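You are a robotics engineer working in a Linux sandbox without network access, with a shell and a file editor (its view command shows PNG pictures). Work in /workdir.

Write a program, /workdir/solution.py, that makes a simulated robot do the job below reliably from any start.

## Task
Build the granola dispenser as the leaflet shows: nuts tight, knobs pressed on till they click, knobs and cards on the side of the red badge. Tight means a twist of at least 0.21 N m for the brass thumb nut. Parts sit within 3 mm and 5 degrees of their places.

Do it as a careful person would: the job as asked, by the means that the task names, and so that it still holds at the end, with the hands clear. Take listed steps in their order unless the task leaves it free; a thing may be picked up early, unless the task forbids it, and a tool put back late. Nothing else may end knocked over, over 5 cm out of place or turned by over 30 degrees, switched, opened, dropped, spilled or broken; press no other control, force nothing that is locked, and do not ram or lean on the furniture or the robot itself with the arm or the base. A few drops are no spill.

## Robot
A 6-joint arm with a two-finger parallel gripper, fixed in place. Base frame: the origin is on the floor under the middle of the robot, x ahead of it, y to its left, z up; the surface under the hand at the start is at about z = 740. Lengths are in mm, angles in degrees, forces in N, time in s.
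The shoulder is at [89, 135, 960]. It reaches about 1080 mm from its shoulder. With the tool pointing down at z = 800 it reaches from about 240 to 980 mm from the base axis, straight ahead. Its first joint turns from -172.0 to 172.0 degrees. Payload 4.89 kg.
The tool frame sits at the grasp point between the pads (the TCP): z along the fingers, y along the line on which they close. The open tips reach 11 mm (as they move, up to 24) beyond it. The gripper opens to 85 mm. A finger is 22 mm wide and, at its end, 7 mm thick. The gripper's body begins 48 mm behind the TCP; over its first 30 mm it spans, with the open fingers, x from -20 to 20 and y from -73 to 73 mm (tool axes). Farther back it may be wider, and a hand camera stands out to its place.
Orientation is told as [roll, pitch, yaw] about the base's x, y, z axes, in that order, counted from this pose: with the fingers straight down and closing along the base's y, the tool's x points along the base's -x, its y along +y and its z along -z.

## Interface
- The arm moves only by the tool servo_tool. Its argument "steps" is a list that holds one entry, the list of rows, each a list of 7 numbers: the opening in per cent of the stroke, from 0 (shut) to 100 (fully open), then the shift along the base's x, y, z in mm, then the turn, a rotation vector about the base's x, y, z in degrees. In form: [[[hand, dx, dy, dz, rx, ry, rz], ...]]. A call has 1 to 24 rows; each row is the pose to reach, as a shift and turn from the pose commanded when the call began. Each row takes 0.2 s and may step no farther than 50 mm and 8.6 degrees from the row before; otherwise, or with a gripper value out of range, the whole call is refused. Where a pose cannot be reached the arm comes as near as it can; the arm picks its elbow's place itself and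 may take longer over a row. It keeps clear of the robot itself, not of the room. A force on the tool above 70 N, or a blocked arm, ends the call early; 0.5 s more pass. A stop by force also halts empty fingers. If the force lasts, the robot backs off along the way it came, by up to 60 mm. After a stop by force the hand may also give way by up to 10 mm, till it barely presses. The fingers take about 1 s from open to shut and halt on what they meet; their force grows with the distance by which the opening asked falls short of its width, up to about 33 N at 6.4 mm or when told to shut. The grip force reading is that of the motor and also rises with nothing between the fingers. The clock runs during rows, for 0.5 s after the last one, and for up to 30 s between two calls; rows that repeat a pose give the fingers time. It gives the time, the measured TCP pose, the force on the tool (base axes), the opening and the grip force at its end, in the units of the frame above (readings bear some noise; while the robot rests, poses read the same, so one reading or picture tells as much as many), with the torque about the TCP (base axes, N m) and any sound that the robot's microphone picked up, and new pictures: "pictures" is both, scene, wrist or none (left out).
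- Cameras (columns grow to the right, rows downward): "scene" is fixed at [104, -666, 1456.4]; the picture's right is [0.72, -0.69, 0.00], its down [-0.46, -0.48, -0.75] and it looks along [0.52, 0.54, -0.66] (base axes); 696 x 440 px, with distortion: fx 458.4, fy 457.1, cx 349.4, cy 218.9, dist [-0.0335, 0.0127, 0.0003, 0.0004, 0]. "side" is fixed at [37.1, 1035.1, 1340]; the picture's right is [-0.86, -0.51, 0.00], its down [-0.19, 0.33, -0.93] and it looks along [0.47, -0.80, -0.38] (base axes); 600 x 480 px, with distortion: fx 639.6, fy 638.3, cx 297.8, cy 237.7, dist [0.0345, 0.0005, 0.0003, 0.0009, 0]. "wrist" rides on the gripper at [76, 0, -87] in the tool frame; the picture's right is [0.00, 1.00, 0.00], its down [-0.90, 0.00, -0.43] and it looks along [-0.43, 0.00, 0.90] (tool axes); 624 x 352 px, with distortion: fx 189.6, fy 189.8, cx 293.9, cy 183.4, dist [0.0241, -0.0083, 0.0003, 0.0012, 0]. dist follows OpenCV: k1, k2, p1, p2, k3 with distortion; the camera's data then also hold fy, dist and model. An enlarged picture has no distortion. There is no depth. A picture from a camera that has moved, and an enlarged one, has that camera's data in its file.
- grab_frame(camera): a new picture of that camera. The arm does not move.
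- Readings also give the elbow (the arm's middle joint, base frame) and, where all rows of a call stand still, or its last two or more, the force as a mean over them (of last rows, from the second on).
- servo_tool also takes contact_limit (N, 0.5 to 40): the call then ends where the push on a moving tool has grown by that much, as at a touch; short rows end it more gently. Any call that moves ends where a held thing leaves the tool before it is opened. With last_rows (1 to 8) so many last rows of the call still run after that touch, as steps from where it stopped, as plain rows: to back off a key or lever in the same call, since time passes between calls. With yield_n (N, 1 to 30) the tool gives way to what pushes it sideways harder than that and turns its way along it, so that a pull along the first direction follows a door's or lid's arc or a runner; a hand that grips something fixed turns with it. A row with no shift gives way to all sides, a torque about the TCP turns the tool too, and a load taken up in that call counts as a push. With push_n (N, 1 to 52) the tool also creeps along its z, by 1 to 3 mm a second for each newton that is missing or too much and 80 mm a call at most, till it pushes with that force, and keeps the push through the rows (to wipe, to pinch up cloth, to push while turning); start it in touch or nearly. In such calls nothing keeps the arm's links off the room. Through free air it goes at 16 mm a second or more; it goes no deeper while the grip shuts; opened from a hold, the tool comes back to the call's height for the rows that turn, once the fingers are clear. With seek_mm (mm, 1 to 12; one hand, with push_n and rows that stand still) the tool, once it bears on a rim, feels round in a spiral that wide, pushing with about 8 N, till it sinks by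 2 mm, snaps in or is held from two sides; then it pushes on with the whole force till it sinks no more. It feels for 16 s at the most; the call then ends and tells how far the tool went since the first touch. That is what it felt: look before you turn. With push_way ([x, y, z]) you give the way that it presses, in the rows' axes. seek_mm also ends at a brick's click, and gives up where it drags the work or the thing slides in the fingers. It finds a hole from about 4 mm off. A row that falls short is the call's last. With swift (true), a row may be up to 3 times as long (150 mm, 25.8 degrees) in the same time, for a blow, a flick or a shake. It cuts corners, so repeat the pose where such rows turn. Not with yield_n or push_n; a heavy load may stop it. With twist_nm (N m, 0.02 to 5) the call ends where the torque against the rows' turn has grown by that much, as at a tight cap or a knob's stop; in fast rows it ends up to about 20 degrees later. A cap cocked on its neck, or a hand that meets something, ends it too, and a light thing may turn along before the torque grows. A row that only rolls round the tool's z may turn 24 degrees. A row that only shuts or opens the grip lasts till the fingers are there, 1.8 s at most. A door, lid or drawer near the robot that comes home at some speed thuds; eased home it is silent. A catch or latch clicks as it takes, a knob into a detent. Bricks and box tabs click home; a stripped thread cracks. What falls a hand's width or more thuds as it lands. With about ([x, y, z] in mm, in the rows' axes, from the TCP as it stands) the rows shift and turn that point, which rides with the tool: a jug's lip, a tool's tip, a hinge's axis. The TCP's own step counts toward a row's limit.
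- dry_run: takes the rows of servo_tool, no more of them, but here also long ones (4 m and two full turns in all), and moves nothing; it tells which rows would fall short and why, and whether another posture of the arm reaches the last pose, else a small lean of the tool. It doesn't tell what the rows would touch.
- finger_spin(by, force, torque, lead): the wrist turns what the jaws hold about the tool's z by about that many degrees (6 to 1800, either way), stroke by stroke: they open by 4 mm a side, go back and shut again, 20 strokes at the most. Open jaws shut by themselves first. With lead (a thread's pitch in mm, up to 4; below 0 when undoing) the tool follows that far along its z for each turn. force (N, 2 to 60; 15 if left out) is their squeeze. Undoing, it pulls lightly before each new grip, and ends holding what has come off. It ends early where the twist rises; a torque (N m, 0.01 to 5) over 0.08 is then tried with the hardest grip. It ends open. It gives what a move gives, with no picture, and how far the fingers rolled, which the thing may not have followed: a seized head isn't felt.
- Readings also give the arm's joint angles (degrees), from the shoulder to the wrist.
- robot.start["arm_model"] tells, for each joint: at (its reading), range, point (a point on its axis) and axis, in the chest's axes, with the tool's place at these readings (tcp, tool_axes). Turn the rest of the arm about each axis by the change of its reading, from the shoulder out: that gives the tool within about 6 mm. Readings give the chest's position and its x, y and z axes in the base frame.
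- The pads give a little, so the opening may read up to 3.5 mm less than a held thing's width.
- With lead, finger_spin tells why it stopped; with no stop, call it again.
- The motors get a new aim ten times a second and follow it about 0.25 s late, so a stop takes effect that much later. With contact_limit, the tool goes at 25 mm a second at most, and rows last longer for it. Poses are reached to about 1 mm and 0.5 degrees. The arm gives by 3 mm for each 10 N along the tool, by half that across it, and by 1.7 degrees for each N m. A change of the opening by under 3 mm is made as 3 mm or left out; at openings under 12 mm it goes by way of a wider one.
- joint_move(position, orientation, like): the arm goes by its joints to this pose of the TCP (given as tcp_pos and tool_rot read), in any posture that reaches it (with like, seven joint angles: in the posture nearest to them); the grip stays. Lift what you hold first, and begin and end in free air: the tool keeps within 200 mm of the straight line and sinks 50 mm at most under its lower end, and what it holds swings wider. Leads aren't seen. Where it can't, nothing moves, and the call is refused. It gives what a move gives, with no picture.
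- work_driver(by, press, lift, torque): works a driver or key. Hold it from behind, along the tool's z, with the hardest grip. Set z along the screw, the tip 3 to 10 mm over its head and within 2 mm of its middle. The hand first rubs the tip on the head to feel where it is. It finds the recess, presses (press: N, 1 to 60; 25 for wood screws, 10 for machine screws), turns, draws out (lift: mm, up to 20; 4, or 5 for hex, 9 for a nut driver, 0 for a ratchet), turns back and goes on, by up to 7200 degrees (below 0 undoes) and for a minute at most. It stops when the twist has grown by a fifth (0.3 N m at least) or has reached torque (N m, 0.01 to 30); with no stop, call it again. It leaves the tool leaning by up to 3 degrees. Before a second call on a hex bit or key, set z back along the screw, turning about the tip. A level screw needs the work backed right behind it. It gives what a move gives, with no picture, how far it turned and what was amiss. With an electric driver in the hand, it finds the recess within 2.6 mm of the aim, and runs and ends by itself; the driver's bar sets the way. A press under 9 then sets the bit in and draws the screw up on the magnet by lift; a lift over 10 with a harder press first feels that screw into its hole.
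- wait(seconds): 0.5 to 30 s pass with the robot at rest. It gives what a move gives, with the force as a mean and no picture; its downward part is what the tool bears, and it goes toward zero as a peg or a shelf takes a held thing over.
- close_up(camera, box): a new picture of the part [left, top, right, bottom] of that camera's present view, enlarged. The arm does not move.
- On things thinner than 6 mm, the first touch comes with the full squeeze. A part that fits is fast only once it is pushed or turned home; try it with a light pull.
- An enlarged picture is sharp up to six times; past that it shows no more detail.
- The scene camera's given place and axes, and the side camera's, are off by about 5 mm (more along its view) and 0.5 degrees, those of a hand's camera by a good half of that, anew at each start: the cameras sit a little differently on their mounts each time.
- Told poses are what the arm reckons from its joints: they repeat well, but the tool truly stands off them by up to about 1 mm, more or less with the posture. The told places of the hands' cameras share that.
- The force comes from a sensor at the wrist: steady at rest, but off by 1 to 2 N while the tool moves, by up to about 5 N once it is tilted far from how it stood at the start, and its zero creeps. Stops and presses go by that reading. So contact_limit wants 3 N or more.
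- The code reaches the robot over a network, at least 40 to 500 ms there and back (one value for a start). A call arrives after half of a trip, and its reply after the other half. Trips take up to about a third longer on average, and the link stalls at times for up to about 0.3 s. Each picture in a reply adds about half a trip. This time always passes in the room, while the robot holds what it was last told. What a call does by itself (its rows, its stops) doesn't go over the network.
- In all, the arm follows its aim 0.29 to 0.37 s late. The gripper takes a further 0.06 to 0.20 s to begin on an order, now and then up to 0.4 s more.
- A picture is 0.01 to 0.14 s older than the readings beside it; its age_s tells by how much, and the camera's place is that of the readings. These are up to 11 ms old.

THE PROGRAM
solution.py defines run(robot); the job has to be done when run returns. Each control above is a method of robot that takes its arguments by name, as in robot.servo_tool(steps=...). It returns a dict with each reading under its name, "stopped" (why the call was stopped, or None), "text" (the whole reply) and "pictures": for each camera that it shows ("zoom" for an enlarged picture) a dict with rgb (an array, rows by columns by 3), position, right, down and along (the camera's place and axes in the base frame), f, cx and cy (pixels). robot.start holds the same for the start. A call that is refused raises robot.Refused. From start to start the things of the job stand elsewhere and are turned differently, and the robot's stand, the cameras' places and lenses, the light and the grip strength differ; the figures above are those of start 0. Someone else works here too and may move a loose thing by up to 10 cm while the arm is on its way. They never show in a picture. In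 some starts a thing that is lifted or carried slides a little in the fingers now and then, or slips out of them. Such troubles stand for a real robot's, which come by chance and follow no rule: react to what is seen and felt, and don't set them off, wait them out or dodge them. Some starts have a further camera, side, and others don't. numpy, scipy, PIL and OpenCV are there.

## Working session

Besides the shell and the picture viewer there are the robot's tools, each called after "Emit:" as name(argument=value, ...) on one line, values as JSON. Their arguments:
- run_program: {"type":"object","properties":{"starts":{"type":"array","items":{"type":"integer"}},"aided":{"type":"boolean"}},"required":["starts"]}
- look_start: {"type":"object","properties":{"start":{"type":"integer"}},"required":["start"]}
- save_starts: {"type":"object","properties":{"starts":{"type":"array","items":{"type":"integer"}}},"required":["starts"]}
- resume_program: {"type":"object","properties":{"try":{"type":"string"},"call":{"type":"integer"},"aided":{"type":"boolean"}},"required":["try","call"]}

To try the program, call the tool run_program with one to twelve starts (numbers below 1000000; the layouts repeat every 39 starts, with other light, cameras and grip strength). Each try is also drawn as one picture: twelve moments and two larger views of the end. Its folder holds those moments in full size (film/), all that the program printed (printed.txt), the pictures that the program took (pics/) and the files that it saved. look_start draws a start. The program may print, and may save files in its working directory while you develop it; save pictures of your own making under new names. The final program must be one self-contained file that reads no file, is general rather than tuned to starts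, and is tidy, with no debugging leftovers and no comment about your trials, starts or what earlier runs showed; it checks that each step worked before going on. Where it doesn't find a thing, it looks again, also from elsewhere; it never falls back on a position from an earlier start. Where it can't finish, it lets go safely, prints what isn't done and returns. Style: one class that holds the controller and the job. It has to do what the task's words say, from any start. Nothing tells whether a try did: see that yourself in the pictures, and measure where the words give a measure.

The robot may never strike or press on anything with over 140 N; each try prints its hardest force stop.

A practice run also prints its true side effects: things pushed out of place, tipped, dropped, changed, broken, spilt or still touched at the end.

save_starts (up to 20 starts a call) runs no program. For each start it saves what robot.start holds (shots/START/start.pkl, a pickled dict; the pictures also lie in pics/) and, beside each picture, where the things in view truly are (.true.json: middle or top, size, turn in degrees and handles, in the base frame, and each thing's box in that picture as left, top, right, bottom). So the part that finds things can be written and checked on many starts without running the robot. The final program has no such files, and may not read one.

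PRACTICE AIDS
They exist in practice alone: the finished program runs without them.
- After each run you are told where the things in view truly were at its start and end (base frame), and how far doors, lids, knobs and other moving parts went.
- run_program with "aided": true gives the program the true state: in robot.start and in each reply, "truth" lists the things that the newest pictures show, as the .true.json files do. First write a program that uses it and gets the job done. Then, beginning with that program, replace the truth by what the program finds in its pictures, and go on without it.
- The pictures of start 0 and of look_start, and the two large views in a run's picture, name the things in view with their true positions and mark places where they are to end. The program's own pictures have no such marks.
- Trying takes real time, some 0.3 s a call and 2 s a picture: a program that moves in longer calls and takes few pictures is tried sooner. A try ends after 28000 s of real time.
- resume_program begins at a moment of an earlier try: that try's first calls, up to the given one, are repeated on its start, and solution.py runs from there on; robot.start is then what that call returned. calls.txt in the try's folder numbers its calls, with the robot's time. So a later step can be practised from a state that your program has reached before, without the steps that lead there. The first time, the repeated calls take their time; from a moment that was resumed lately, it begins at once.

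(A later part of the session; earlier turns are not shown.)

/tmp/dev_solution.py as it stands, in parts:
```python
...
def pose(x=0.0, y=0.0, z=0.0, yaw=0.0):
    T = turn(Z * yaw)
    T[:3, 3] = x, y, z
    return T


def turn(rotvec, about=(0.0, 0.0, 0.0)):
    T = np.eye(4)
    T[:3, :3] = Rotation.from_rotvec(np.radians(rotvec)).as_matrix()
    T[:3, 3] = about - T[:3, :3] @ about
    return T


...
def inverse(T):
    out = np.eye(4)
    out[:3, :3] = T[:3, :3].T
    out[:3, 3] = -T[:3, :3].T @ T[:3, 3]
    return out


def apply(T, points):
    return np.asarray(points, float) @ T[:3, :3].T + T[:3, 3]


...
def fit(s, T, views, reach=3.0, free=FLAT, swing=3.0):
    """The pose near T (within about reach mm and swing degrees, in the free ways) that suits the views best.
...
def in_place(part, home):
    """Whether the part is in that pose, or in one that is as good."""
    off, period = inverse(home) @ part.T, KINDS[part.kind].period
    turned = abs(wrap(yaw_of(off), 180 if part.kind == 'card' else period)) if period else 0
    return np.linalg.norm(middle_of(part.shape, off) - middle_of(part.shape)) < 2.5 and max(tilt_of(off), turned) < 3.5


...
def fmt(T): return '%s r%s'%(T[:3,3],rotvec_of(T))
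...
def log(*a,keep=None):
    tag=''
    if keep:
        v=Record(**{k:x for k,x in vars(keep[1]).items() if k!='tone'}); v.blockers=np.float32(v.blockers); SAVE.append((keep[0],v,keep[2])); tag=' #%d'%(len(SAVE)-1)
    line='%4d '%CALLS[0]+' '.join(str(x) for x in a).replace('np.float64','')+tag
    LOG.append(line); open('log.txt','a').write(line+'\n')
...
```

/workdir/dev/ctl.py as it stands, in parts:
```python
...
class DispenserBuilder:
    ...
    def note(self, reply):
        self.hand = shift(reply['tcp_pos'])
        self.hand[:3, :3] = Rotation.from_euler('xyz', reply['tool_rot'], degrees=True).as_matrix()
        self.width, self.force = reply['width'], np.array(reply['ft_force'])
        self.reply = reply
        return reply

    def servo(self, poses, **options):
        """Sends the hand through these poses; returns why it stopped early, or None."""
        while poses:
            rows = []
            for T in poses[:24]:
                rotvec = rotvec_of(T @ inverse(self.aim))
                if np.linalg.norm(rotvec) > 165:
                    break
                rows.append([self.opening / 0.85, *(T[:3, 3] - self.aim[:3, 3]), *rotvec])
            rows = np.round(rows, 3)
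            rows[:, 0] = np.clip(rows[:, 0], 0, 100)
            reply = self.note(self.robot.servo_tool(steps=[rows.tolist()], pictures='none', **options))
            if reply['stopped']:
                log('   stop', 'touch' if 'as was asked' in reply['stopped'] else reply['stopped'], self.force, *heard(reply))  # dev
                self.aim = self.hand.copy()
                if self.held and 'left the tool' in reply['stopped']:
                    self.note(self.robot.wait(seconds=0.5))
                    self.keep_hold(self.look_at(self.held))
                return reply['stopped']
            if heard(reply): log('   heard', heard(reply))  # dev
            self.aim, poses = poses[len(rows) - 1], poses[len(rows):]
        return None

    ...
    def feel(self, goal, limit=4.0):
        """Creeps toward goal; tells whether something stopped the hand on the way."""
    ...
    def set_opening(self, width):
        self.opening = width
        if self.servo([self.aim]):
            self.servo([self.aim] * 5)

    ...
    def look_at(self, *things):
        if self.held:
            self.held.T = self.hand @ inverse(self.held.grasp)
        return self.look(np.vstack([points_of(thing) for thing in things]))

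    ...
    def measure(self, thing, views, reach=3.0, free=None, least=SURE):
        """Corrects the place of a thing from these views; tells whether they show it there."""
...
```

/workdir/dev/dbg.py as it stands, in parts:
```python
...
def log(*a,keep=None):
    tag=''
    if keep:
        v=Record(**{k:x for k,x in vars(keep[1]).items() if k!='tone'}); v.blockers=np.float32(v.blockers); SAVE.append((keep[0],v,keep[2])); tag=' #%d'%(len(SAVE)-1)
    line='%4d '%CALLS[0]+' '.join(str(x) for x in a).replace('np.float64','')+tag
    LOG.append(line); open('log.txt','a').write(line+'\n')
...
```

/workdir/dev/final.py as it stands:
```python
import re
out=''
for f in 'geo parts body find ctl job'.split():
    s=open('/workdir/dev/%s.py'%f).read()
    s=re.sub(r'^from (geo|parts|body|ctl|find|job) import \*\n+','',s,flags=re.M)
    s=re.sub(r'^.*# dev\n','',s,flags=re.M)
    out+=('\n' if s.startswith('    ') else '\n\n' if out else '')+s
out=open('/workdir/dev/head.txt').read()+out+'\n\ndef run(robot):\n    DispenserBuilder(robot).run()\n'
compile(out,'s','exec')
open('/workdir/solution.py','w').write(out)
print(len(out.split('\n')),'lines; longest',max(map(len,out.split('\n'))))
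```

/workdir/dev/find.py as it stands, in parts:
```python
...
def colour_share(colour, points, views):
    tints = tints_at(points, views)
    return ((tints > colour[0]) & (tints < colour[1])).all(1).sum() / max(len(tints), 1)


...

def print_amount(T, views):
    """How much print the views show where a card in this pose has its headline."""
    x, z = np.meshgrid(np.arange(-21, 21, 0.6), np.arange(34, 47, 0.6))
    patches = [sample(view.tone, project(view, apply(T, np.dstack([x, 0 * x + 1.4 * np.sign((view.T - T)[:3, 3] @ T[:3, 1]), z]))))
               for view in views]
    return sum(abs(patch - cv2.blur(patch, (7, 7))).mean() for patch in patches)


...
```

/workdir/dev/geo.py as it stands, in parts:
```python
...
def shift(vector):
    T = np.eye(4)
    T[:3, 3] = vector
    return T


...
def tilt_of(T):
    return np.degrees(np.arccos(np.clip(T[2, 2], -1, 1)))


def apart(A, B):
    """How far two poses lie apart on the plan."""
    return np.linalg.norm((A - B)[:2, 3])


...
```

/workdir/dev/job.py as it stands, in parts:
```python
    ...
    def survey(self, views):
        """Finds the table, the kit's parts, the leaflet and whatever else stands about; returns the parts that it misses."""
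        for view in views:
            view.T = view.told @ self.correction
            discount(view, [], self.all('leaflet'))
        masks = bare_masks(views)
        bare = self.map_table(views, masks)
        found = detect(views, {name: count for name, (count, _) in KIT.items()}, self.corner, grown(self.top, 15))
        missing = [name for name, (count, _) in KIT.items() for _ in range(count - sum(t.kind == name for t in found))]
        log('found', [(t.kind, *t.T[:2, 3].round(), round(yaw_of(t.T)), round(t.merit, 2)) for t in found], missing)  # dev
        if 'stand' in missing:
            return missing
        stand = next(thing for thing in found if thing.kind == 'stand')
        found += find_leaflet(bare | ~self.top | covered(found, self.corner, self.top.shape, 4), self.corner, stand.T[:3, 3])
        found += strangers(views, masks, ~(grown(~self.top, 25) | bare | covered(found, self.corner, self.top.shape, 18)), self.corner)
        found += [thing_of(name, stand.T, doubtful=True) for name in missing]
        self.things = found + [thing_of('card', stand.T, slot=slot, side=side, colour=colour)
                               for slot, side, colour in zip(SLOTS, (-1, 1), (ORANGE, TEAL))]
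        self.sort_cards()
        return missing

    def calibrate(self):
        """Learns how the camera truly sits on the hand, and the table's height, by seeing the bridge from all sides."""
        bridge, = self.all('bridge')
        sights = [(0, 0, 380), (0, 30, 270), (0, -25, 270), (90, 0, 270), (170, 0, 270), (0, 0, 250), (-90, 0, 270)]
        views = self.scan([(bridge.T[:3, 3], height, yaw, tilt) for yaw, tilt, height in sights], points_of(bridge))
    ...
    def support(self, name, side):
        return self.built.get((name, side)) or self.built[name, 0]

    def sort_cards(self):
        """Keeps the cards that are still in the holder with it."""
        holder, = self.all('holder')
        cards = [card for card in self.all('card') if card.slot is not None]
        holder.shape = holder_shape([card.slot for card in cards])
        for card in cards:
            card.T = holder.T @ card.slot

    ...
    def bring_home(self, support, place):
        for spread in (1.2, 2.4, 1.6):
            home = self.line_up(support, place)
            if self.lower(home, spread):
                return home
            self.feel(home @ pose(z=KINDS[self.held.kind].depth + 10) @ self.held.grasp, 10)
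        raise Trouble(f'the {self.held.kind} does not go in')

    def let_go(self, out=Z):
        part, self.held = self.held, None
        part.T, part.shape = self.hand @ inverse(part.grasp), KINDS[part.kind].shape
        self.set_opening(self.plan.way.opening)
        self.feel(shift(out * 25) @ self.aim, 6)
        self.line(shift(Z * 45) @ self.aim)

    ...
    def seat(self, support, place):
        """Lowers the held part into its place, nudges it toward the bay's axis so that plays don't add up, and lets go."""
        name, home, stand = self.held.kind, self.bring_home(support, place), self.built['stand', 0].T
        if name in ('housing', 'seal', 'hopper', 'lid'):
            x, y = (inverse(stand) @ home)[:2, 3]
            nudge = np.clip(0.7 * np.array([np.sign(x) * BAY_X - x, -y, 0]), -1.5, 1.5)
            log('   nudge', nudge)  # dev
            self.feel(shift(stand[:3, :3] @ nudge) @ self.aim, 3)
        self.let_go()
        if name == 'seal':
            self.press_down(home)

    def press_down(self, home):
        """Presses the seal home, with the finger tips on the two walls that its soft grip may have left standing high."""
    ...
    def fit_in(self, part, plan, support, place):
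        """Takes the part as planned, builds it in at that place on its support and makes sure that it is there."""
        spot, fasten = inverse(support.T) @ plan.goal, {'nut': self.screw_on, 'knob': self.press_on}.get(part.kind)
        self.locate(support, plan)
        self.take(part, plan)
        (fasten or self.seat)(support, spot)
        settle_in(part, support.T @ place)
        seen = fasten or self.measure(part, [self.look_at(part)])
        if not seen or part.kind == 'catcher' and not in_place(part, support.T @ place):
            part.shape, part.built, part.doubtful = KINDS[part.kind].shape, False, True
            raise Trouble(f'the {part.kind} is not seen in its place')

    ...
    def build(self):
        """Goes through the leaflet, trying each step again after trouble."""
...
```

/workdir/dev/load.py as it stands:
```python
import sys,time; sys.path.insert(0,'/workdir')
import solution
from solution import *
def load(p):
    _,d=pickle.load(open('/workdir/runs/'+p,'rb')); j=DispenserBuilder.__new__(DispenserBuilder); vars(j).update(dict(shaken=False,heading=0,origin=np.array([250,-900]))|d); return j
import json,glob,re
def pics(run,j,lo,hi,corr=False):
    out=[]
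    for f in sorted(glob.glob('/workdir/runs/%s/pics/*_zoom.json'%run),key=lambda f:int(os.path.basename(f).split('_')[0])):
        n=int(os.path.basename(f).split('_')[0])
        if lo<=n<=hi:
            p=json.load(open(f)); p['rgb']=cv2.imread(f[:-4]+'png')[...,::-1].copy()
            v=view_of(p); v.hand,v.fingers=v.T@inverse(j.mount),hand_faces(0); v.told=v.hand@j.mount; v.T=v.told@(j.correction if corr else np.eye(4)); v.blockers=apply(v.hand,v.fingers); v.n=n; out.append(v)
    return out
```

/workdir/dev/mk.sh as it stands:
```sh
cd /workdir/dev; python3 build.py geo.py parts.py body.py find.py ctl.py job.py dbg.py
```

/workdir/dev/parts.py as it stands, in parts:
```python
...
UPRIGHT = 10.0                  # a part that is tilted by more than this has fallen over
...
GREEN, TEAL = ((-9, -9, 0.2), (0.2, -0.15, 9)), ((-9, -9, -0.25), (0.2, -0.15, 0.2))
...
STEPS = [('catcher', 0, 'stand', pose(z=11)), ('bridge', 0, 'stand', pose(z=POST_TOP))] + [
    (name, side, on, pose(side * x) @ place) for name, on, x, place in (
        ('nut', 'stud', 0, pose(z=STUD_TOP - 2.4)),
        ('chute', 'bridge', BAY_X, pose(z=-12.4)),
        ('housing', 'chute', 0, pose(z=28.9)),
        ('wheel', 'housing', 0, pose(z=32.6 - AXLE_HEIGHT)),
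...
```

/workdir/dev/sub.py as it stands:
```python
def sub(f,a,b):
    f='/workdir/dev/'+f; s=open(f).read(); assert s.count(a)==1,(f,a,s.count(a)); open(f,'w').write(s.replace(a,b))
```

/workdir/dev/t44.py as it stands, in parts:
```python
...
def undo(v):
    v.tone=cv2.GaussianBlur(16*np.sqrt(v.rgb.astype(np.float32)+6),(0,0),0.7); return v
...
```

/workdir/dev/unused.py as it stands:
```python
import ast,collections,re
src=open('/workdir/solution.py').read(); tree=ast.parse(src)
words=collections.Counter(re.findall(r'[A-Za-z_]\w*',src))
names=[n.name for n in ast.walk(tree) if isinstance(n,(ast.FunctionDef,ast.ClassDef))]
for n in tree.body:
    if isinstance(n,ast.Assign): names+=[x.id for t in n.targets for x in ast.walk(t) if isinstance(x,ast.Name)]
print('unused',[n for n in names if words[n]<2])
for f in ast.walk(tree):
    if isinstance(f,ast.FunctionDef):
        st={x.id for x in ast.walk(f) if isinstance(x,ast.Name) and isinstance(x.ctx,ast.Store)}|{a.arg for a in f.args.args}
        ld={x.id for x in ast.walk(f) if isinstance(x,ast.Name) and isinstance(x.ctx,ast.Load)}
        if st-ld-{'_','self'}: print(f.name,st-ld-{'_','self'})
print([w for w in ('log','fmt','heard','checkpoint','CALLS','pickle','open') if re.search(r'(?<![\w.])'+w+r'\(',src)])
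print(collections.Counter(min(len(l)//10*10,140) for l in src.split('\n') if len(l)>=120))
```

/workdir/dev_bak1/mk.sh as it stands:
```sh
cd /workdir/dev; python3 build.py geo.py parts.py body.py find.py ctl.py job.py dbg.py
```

View /tmp/a.png

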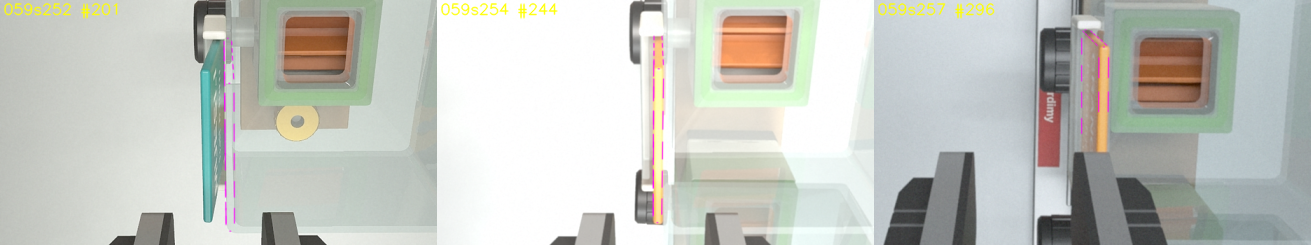

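```bash
cd /workdir/dev; cat > t48.py <<'E'
from load import *
from t44 import undo
S=pickle.load(open('/workdir/runs/059_start252/save.pkl','rb'))
s,v,T=S[201]; v=undo(v); C=T@inverse(pose(3.99,3.01,0,0.36))
for y0 in (0.9,0):
  for lean in (3,4,5,6):
    D,sc=fit(s,C@pose(0,y0)@turn(X*lean),[v],1.0,(0,1,3,5)); O=inverse(C)@D; print(y0,lean,round(sc,2),fmt(O),apply(O,Z*52))
print([(y,round(colour_share(TEAL, apply(C, [(x, y, 52) for x in range(-20, 21, 4)]), [v]),1)) for y in np.arange(-7,3,.5).tolist()])
E
python3 t48.py | sed 's/np.float64//g'; grep -B14 "#201" /workdir/runs/059_start252/log.txt | cut -c1-130; grep -n "^ *57[5-9] \|^ *580 " /workdir/runs/059_start252/trace.txt | cut -c1-220; ls /workdir/runs/059_start252/
```

```text
0.9 3 0.45 [2.72 1.21 0.02] r[ 3.3   0.02 -0.82] [ 2.72 -1.78 51.93]
0.9 4 0.49 [ 0.01  0.45 -0.03] r[ 3.52 -0.07  2.07] [ 0.   -2.74 51.87]
0.9 5 0.87 [ 0.43  0.17 -0.06] r[ 4.91  0.   -0.06] [ 0.43 -4.28 51.75]
0.9 6 0.83 [ 0.42  0.16 -0.08] r[ 4.91  0.   -0.05] [ 0.42 -4.29 51.73]
0 3 0.52 [-3.24  0.13  0.01] r[ 2.75 -0.    0.15] [-3.24 -2.36 51.95]
0 4 0.86 [0.43 0.17 0.01] r[ 4.9   0.   -0.07] [ 0.42 -4.28 51.82]
0 5 0.83 [0.42 0.16 0.01] r[ 4.91  0.   -0.06] [ 0.42 -4.29 51.82]
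0 6 0.83 [0.39 0.16 0.02] r[ 4.9   0.   -0.06] [ 0.39 -4.28 51.83]
[(-7.0, (0.0)), (-6.5, (0.0)), (-6.0, (0.0)), (-5.5, (1.0)), (-5.0, (1.0)), (-4.5, (1.0)), (-4.0, (1.0)), (-3.5, (1.0)), (-3.0, (1.0)), (-2.5, (1.0)), (-2.0, (0.9)), (-1.5, (0.1)), (-1.0, (0.5)), (-0.5, (0.5)), (0.0, (0.3)), (0.5, (0.4)), (1.0, (0.2)), (1.5, (0.0)), (2.0, (0.0)), (2.5, (0.0))]
 539    grasp off plan [ 0.19 -0.31 -0.06] r[ 0.16  0.04 -0.13]
 539    in hand [-1.81  0.22  1.9 ] r[0.   1.86 0.36] 0.8 #194
 549    short [0.14 0.23 1.1 ] [0.1 0.4 0.8]
 553    measure card moved [0.66 0.21 0.  ] r[ 0.    0.   -0.29] 0.89 #195
 553 checkpoint card 1
 559    measure hopper moved [0.2  0.66 0.  ] r[0.   0.   0.21] 0.46 #196
 559 TAKE card [ 608.93 -430.85  744.86] r[ -0.    -0.   -93.19] lean 0 -> 0 to tilt 0 [746.51 -50.76] cost 2.4  width 3 t 1554.7
 561    measure holder moved [-0.2  -0.03  0.  ] r[ 0.    0.   -0.03] 0.87 #197
 564    measure holder moved [-0.14 -0.03  0.  ] r[ 0.    0.   -0.05] 0.82 #198
 567    grip 2.7 21.6 [1.9 0.2 0. ]
 568    measure card moved [0.   0.45 0.  ] r[0. 0. 0.] 0.84 #199
 568    grasp off plan [-0.66 -0.07 -0.16] r[ 0.01 -0.03  0.05]
 568    in hand [-1.35  0.43  1.09] r[0.   1.8  0.75] 0.79 #200
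 577    short [-0.01  0.18  0.9 ] [-0.   0.1  0.7]
 581    measure card moved [3.99 3.01 0.  ] r[0.   0.   0.36] 0.71 #201
402:576 servo_tool {} 2x[ 0.  0.  0. -1.  0. -0. -0.] -> [747.7, -50.6, 1077.0] [-0.2, 0.2, -90.3] F[1.7, 0.6, -0.1] M[-0.07, 0.23, -0.02] w2.7  []
403:577 servo_tool {'contact_limit': 4.0} 15x[  0.    -0.15   0.03 -31.52  -0.06  -0.05  -0.04] -> [747.3, -50.3, 1045.8] [0.0, -0.2, -90.3] F[1.8, 0.6, 0.6] M[-0.07, 0.26, 0.0] w2.7  []
404:578 servo_tool {} 1x[23.53  0.    0.    0.    0.    0.    0.  ] -> [747.1, -50.2, 1044.9] [0.0, -0.2, -90.3] F[1.8, 0.8, -0.3] M[-0.1, 0.28, 0.01] w20.1  []
405:579 servo_tool {'contact_limit': 6} 12x[23.53  0.    0.   25.   -0.    0.   -0.  ] -> [747.0, -50.5, 1070.0] [0.1, -0.3, -90.3] F[1.6, 0.4, -0.6] M[-0.04, 0.24, -0.03] w20.1  []
406:580 servo_tool {} 5x[23.53  0.    0.   45.    0.    0.    0.  ] -> [746.7, -50.2, 1115.0] [0.0, -0.2, -90.3] F[2.1, 0.5, -0.6] M[-0.04, 0.3, -0.04] w20.1  []
calls.txt
ck_bridge0.pkl
ck_card-1.pkl
ck_card1.pkl
ck_catcher0.pkl
ck_chute-1.pkl
ck_chute1.pkl
ck_hopper-1.pkl
ck_hopper1.pkl
ck_housing-1.pkl
ck_housing1.pkl
ck_knob-1.pkl
ck_knob1.pkl
ck_lid-1.pkl
ck_lid1.pkl
ck_nut-1.pkl
ck_nut1.pkl
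ck_seal-1.pkl
ck_seal1.pkl
ck_tr449.pkl
ck_wheel-1.pkl
ck_wheel1.pkl
film
film.png
log.txt
pics
printed.txt
save.pkl
solution.py
trace.txt
```

```bash
cd /workdir/runs; cat 060_start262/printed.txt | cut -c1-250; head -c 300 060_start262/calls.txt; grep -c . 060_start262/calls.txt; grep -n -i "left\|stop" 060_start262/calls.txt | head -3 | cut -c1-200; grep -h -B2 -A1 "left the tool" 059_*/trace.txt 055_*/trace.txt | cut -c1-170 | grep -B2 -A1 " w4[34]\.[0-9] " | head -12
```

```text
While fitting the seal: the arm was stopped: stopped in row 6: the held thing left the tool; the commanded pose is now the measured one.
The dispenser is built.
1 3.6 s servo_tool
2 3.7 s close_up
3 6.7 s servo_tool
4 6.8 s close_up
5 9.8 s servo_tool
6 9.9 s close_up
7 12.9 s servo_tool
8 13.0 s close_up
9 16.0 s servo_tool
10 16.1 s close_up
11 18.8 s servo_tool
12 18.8 s close_up
13 21.9 s servo_tool
14 21.9 s close_up
15 25.0 s servo_tool
16 25.1 s clos647
```

```bash
cd /workdir/dev; mkdir -p bak61; cp geo.py parts.py body.py find.py ctl.py job.py bak61/; python3 - <<'E'
from sub import sub
sub('ctl.py',"""                if self.held and 'left the tool' in reply['stopped']:
                    self.note(self.robot.wait(seconds=0.5))
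""","""                if 'left the tool' in reply['stopped']:
                    if not self.held:       # the tips have only come away from something that they pressed on
                        poses = poses[np.argmin([abs(T - self.hand).sum(0) @ (99, 99, 99, 1) for T in poses[:len(rows)]]):]
                        continue
                    self.note(self.robot.wait(seconds=0.5))
""")
sub('find.py',"""def print_amount(""","""def top_edge(card, view):
    """The shifts across a standing card's faces at which the view shows its colour as high as its top."""
    return [y for y in range(-6, 7) if colour_share(card.colour, apply(card.T, [(x, y, 52) for x in range(-20, 21, 4)]), [view]) > 0.8]


def print_amount(""")
sub('job.py',"""        self.sort_cards()
        if afar and""","""        self.sort_cards()
        if thing.kind in ('catcher', 'bridge') and tilt_of(thing.T) < UPRIGHT:      # long parts look much the same when pushed lengthwise
            before, thing.T = thing.T, fit(thing.shape, thing.T, [view], 60, (0,))[0]
            log('   lengthwise', apart(before, thing.T))  # dev
            slid, thing.T = apart(before, thing.T) > 4, before
            return not slid
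        if afar and""")
sub('job.py',"""            before, thing.T = thing.T, fit(thing.shape, thing.T, [view], 60, (0,))[0]
            log('   lengthwise', apart(before, thing.T))  # dev
            slid, thing.T = apart(before, thing.T) > 4, before
            return not slid
""","""            log('   lengthwise', apart(thing.T, fit(thing.shape, thing.T, [view], 60, (0,))[0]))  # dev
            return apart(thing.T, fit(thing.shape, thing.T, [view], 60, (0,))[0]) < 4
""")
sub('job.py',"""        name, home, stand = self.held.kind, self.bring_home(support, place), self.built['stand', 0].T
        if name in""","""        part, home, stand = self.held, self.bring_home(support, place), self.built['stand', 0].T
        if part.kind in""")
sub('job.py',"""        self.let_go()
        if name == 'seal':
            self.press_down(home)
""","""        holding = self.aim.copy()
        self.let_go()
        if part.kind == 'seal':
            self.press_down(home)
        elif part.kind == 'card':
            self.straighten(part, holding)

    def straighten(self, card, holding):
        \"\"\"Stands a card that has tipped over in its pocket upright, by pinching it again with the hand as it was.\"\"\"
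        above = self.aim.copy()
        for _ in range(2):
            shifts = top_edge(card, self.look_at(card))
            log('   top edge', shifts)  # dev
            if not shifts or 0 in shifts:
                return
            if not self.feel(holding):
                self.set_opening(0)
                self.set_opening(self.plan.way.opening)
            self.feel(above, 6)
""")
sub('job.py',"""        seen = fasten or self.measure(part, [self.look_at(part)])
""","""        view = fasten or self.look_at(part)
        seen = fasten or self.measure(part, [view]) or part.kind == 'card' and top_edge(part, view)
""")
E
sed -n '/def fit_in/,/not seen/p' job.py
cat > EXP.py <<'E'
card=j.built['card',1]; card.T=card.T@inverse(pose(3.99,3.01,0,0.36)); j.straighten(card,shift(-70*Z)@j.aim); v=j.look_at(card); log(top_edge(card,v)); j.measure(card,[v])
E
echo 059_start252/ck_lid-1.pkl > RESUME; sh mk.sh
```

```text
    def fit_in(self, part, plan, support, place):
        """Takes the part as planned, builds it in at that place on its support and makes sure that it is there."""
        spot, fasten = inverse(support.T) @ plan.goal, {'nut': self.screw_on, 'knob': self.press_on}.get(part.kind)
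        self.locate(support, plan)
        self.take(part, plan)
        (fasten or self.seat)(support, spot)
        settle_in(part, support.T @ place)
        seen = fasten or self.measure(part, [self.look_at(part)])
        if not seen or part.kind == 'catcher' and not in_place(part, support.T @ place):  File "<stdin>", line 11
    """The shifts across a standing card's faces at which the view shows its colour as high as its top."""
                                        ^
SyntaxError: unterminated string literal (detected at line 11)
```

```bash
cd /workdir/dev; cat > /tmp/ed.py <<'E'
from sub import sub
sub('ctl.py',"""                if self.held and 'left the tool' in reply['stopped']:
                    self.note(self.robot.wait(seconds=0.5))
""","""                if 'left the tool' in reply['stopped']:
                    if not self.held:       # the tips have only come away from something that they pressed on
                        poses = poses[np.argmin([abs(T - self.hand).sum(0) @ (99, 99, 99, 1) for T in poses[:len(rows)]]):]
                        continue
                    self.note(self.robot.wait(seconds=0.5))
""")
sub('find.py',"def print_amount(",'''def top_edge(card, view):
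    """The shifts across a standing card's faces at which the view shows its colour as high as its top."""
    return [y for y in range(-6, 7) if colour_share(card.colour, apply(card.T, [(x, y, 52) for x in range(-20, 21, 4)]), [view]) > 0.8]


def print_amount(''')
sub('job.py',"""        self.sort_cards()
        if afar and""","""        self.sort_cards()
        if thing.kind in ('catcher', 'bridge') and tilt_of(thing.T) < UPRIGHT:      # they look much the same when pushed lengthwise
            log('   lengthwise', apart(thing.T, fit(thing.shape, thing.T, [view], 60, (0,))[0]))  # dev
            return apart(thing.T, fit(thing.shape, thing.T, [view], 60, (0,))[0]) < 4
        if afar and""")
sub('job.py',"""        name, home, stand = self.held.kind, self.bring_home(support, place), self.built['stand', 0].T
        if name in""","""        part, home, stand = self.held, self.bring_home(support, place), self.built['stand', 0].T
        if part.kind in""")
sub('job.py',"""        self.let_go()
        if name == 'seal':
            self.press_down(home)
""",'''        holding = self.aim.copy()
        self.let_go()
        if part.kind == 'seal':
            self.press_down(home)
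        elif part.kind == 'card':
            self.straighten(part, holding)

    def straighten(self, card, holding):
        """Stands a card that has tipped over in its pocket upright, by pinching it again with the hand as it was."""
        above = self.aim.copy()
        for _ in range(2):
            shifts = top_edge(card, self.look_at(card))
            log('   top edge', shifts)  # dev
            if not shifts or 0 in shifts:
                return
            if not self.feel(holding):
                self.set_opening(0)
                self.set_opening(self.plan.way.opening)
            self.feel(above, 6)
''')
sub('job.py',"""        seen = fasten or self.measure(part, [self.look_at(part)])
        if not seen or part.kind == 'catcher' and not in_place(part, support.T @ place):
""","""        if not fasten and not self.sits(part):
""")
sub('job.py',"    def fit_in(",'''    def sits(self, part):
        """Whether a new picture shows the part where it has just been put."""
        home, view = part.T, self.look_at(part)
        if part.kind == 'card' and top_edge(part, view):
            return True
        return self.measure(part, [view]) and (part.kind != 'catcher' or in_place(part, home))

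    def fit_in(''')
E
PYTHONPATH=. python3 /tmp/ed.py; sh mk.sh; cat EXP.py RESUME; sed -n '/^def twisted/,/^def shape/p' geo.py
```

```text
card=j.built['card',1]; card.T=card.T@inverse(pose(3.99,3.01,0,0.36)); j.straighten(card,shift(-70*Z)@j.aim); v=j.look_at(card); log(top_edge(card,v)); j.measure(card,[v])
059_start252/ck_lid-1.pkl
def twisted(T, twist):
    """T moved by a small shift (mm) and turn (degrees) along its own axes."""
    return T @ shift(twist[:3]) @ turn(twist[3:])


# ---------------------------------------------------------------- shapes: edges, faces and rods

def shape(edges=(), faces=(), rods=()):
```

Emit:
resume_program(try="059_start252", call=581)

```text
start 252: the program ran to its end; ended at 1618 s after 7 calls; force stops 0; side effects: none; picture: runs/062_start252/film.png
truly, at the start (base frame, mm): crumb catcher middle [558.0, -43.0, 748.0], turned -96.0 degrees; wooden bridge middle [675.0, -22.0, 745.0], turned -88.0 degrees; dispenser chute middle [789.0, 426.0, 758.0], turned -169.0 degrees; wheel housing middle [687.0, 308.0, 770.0], turned -101.0 degrees; hopper seal middle [603.0, 444.0, 747.0], turned 48.0 degrees; clear hopper middle [800.0, 211.0, 792.0], turned -96.0 degrees; hopper lid middle [809.0, 330.0, 754.0], turned -91.0 degrees; paddle wheel middle [672.0, 175.0, 759.0], turned -90.0 degrees; orange granola card middle [565.0, -428.0, 771.0], turned -93.0 degrees; dispenser chute middle [708.0, -200.0, 758.0], turned -90.0 degrees; wheel housing middle [674.0, -275.0, 770.0], turned -1.0 degrees; hopper seal middle [681.0, -504.0, 747.0], turned -80.0 degrees; clear hopper middle [824.0, -262.0, 792.0], turned 148.0 degrees; hopper lid middle [803.0, -412.0, 754.0], turned 17.0 degrees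; paddle wheel middle [615.0, -197.0, 759.0], turned -83.0 degrees; teal muesli card middle [609.0, -431.0, 771.0], turned -93.0 degrees
truly, at the end (base frame, mm): crumb catcher middle [795.0, 0.0, 759.0], turned -90.0 degrees; wooden bridge middle [795.0, 0.0, 843.0], turned -90.0 degrees; dispenser chute middle [795.0, 53.0, 844.0], turned 90.0 degrees; wheel housing middle [796.0, 53.0, 885.0], turned -89.0 degrees; hopper seal middle [795.0, 53.0, 917.0], turned 1.0 degrees; clear hopper middle [791.0, 53.0, 964.0], turned -89.0 degrees; hopper lid middle [809.0, 330.0, 754.0], turned -91.0 degrees; paddle wheel middle [785.0, 52.0, 888.0], turned -89.0 degrees; orange granola card middle [748.0, 52.0, 1014.0], turned -89.0 degrees; dispenser chute middle [795.0, -51.0, 844.0], turned -90.0 degrees; wheel housing middle [796.0, -52.0, 885.0], turned 90.0 degrees; hopper seal middle [795.0, -52.0, 917.0], turned -90.0 degrees; clear hopper middle [791.0, -52.0, 964.0], turned -90.0 degrees; hopper lid middle [803.0, -412.0, 754.0], turned 17.0 degrees; paddle wheel middle [785.0, -51.0, 888.0], turned -90.0 degrees; teal muesli card middle [747.0, -51.0, 1014.0], turned -90.0 degrees
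```

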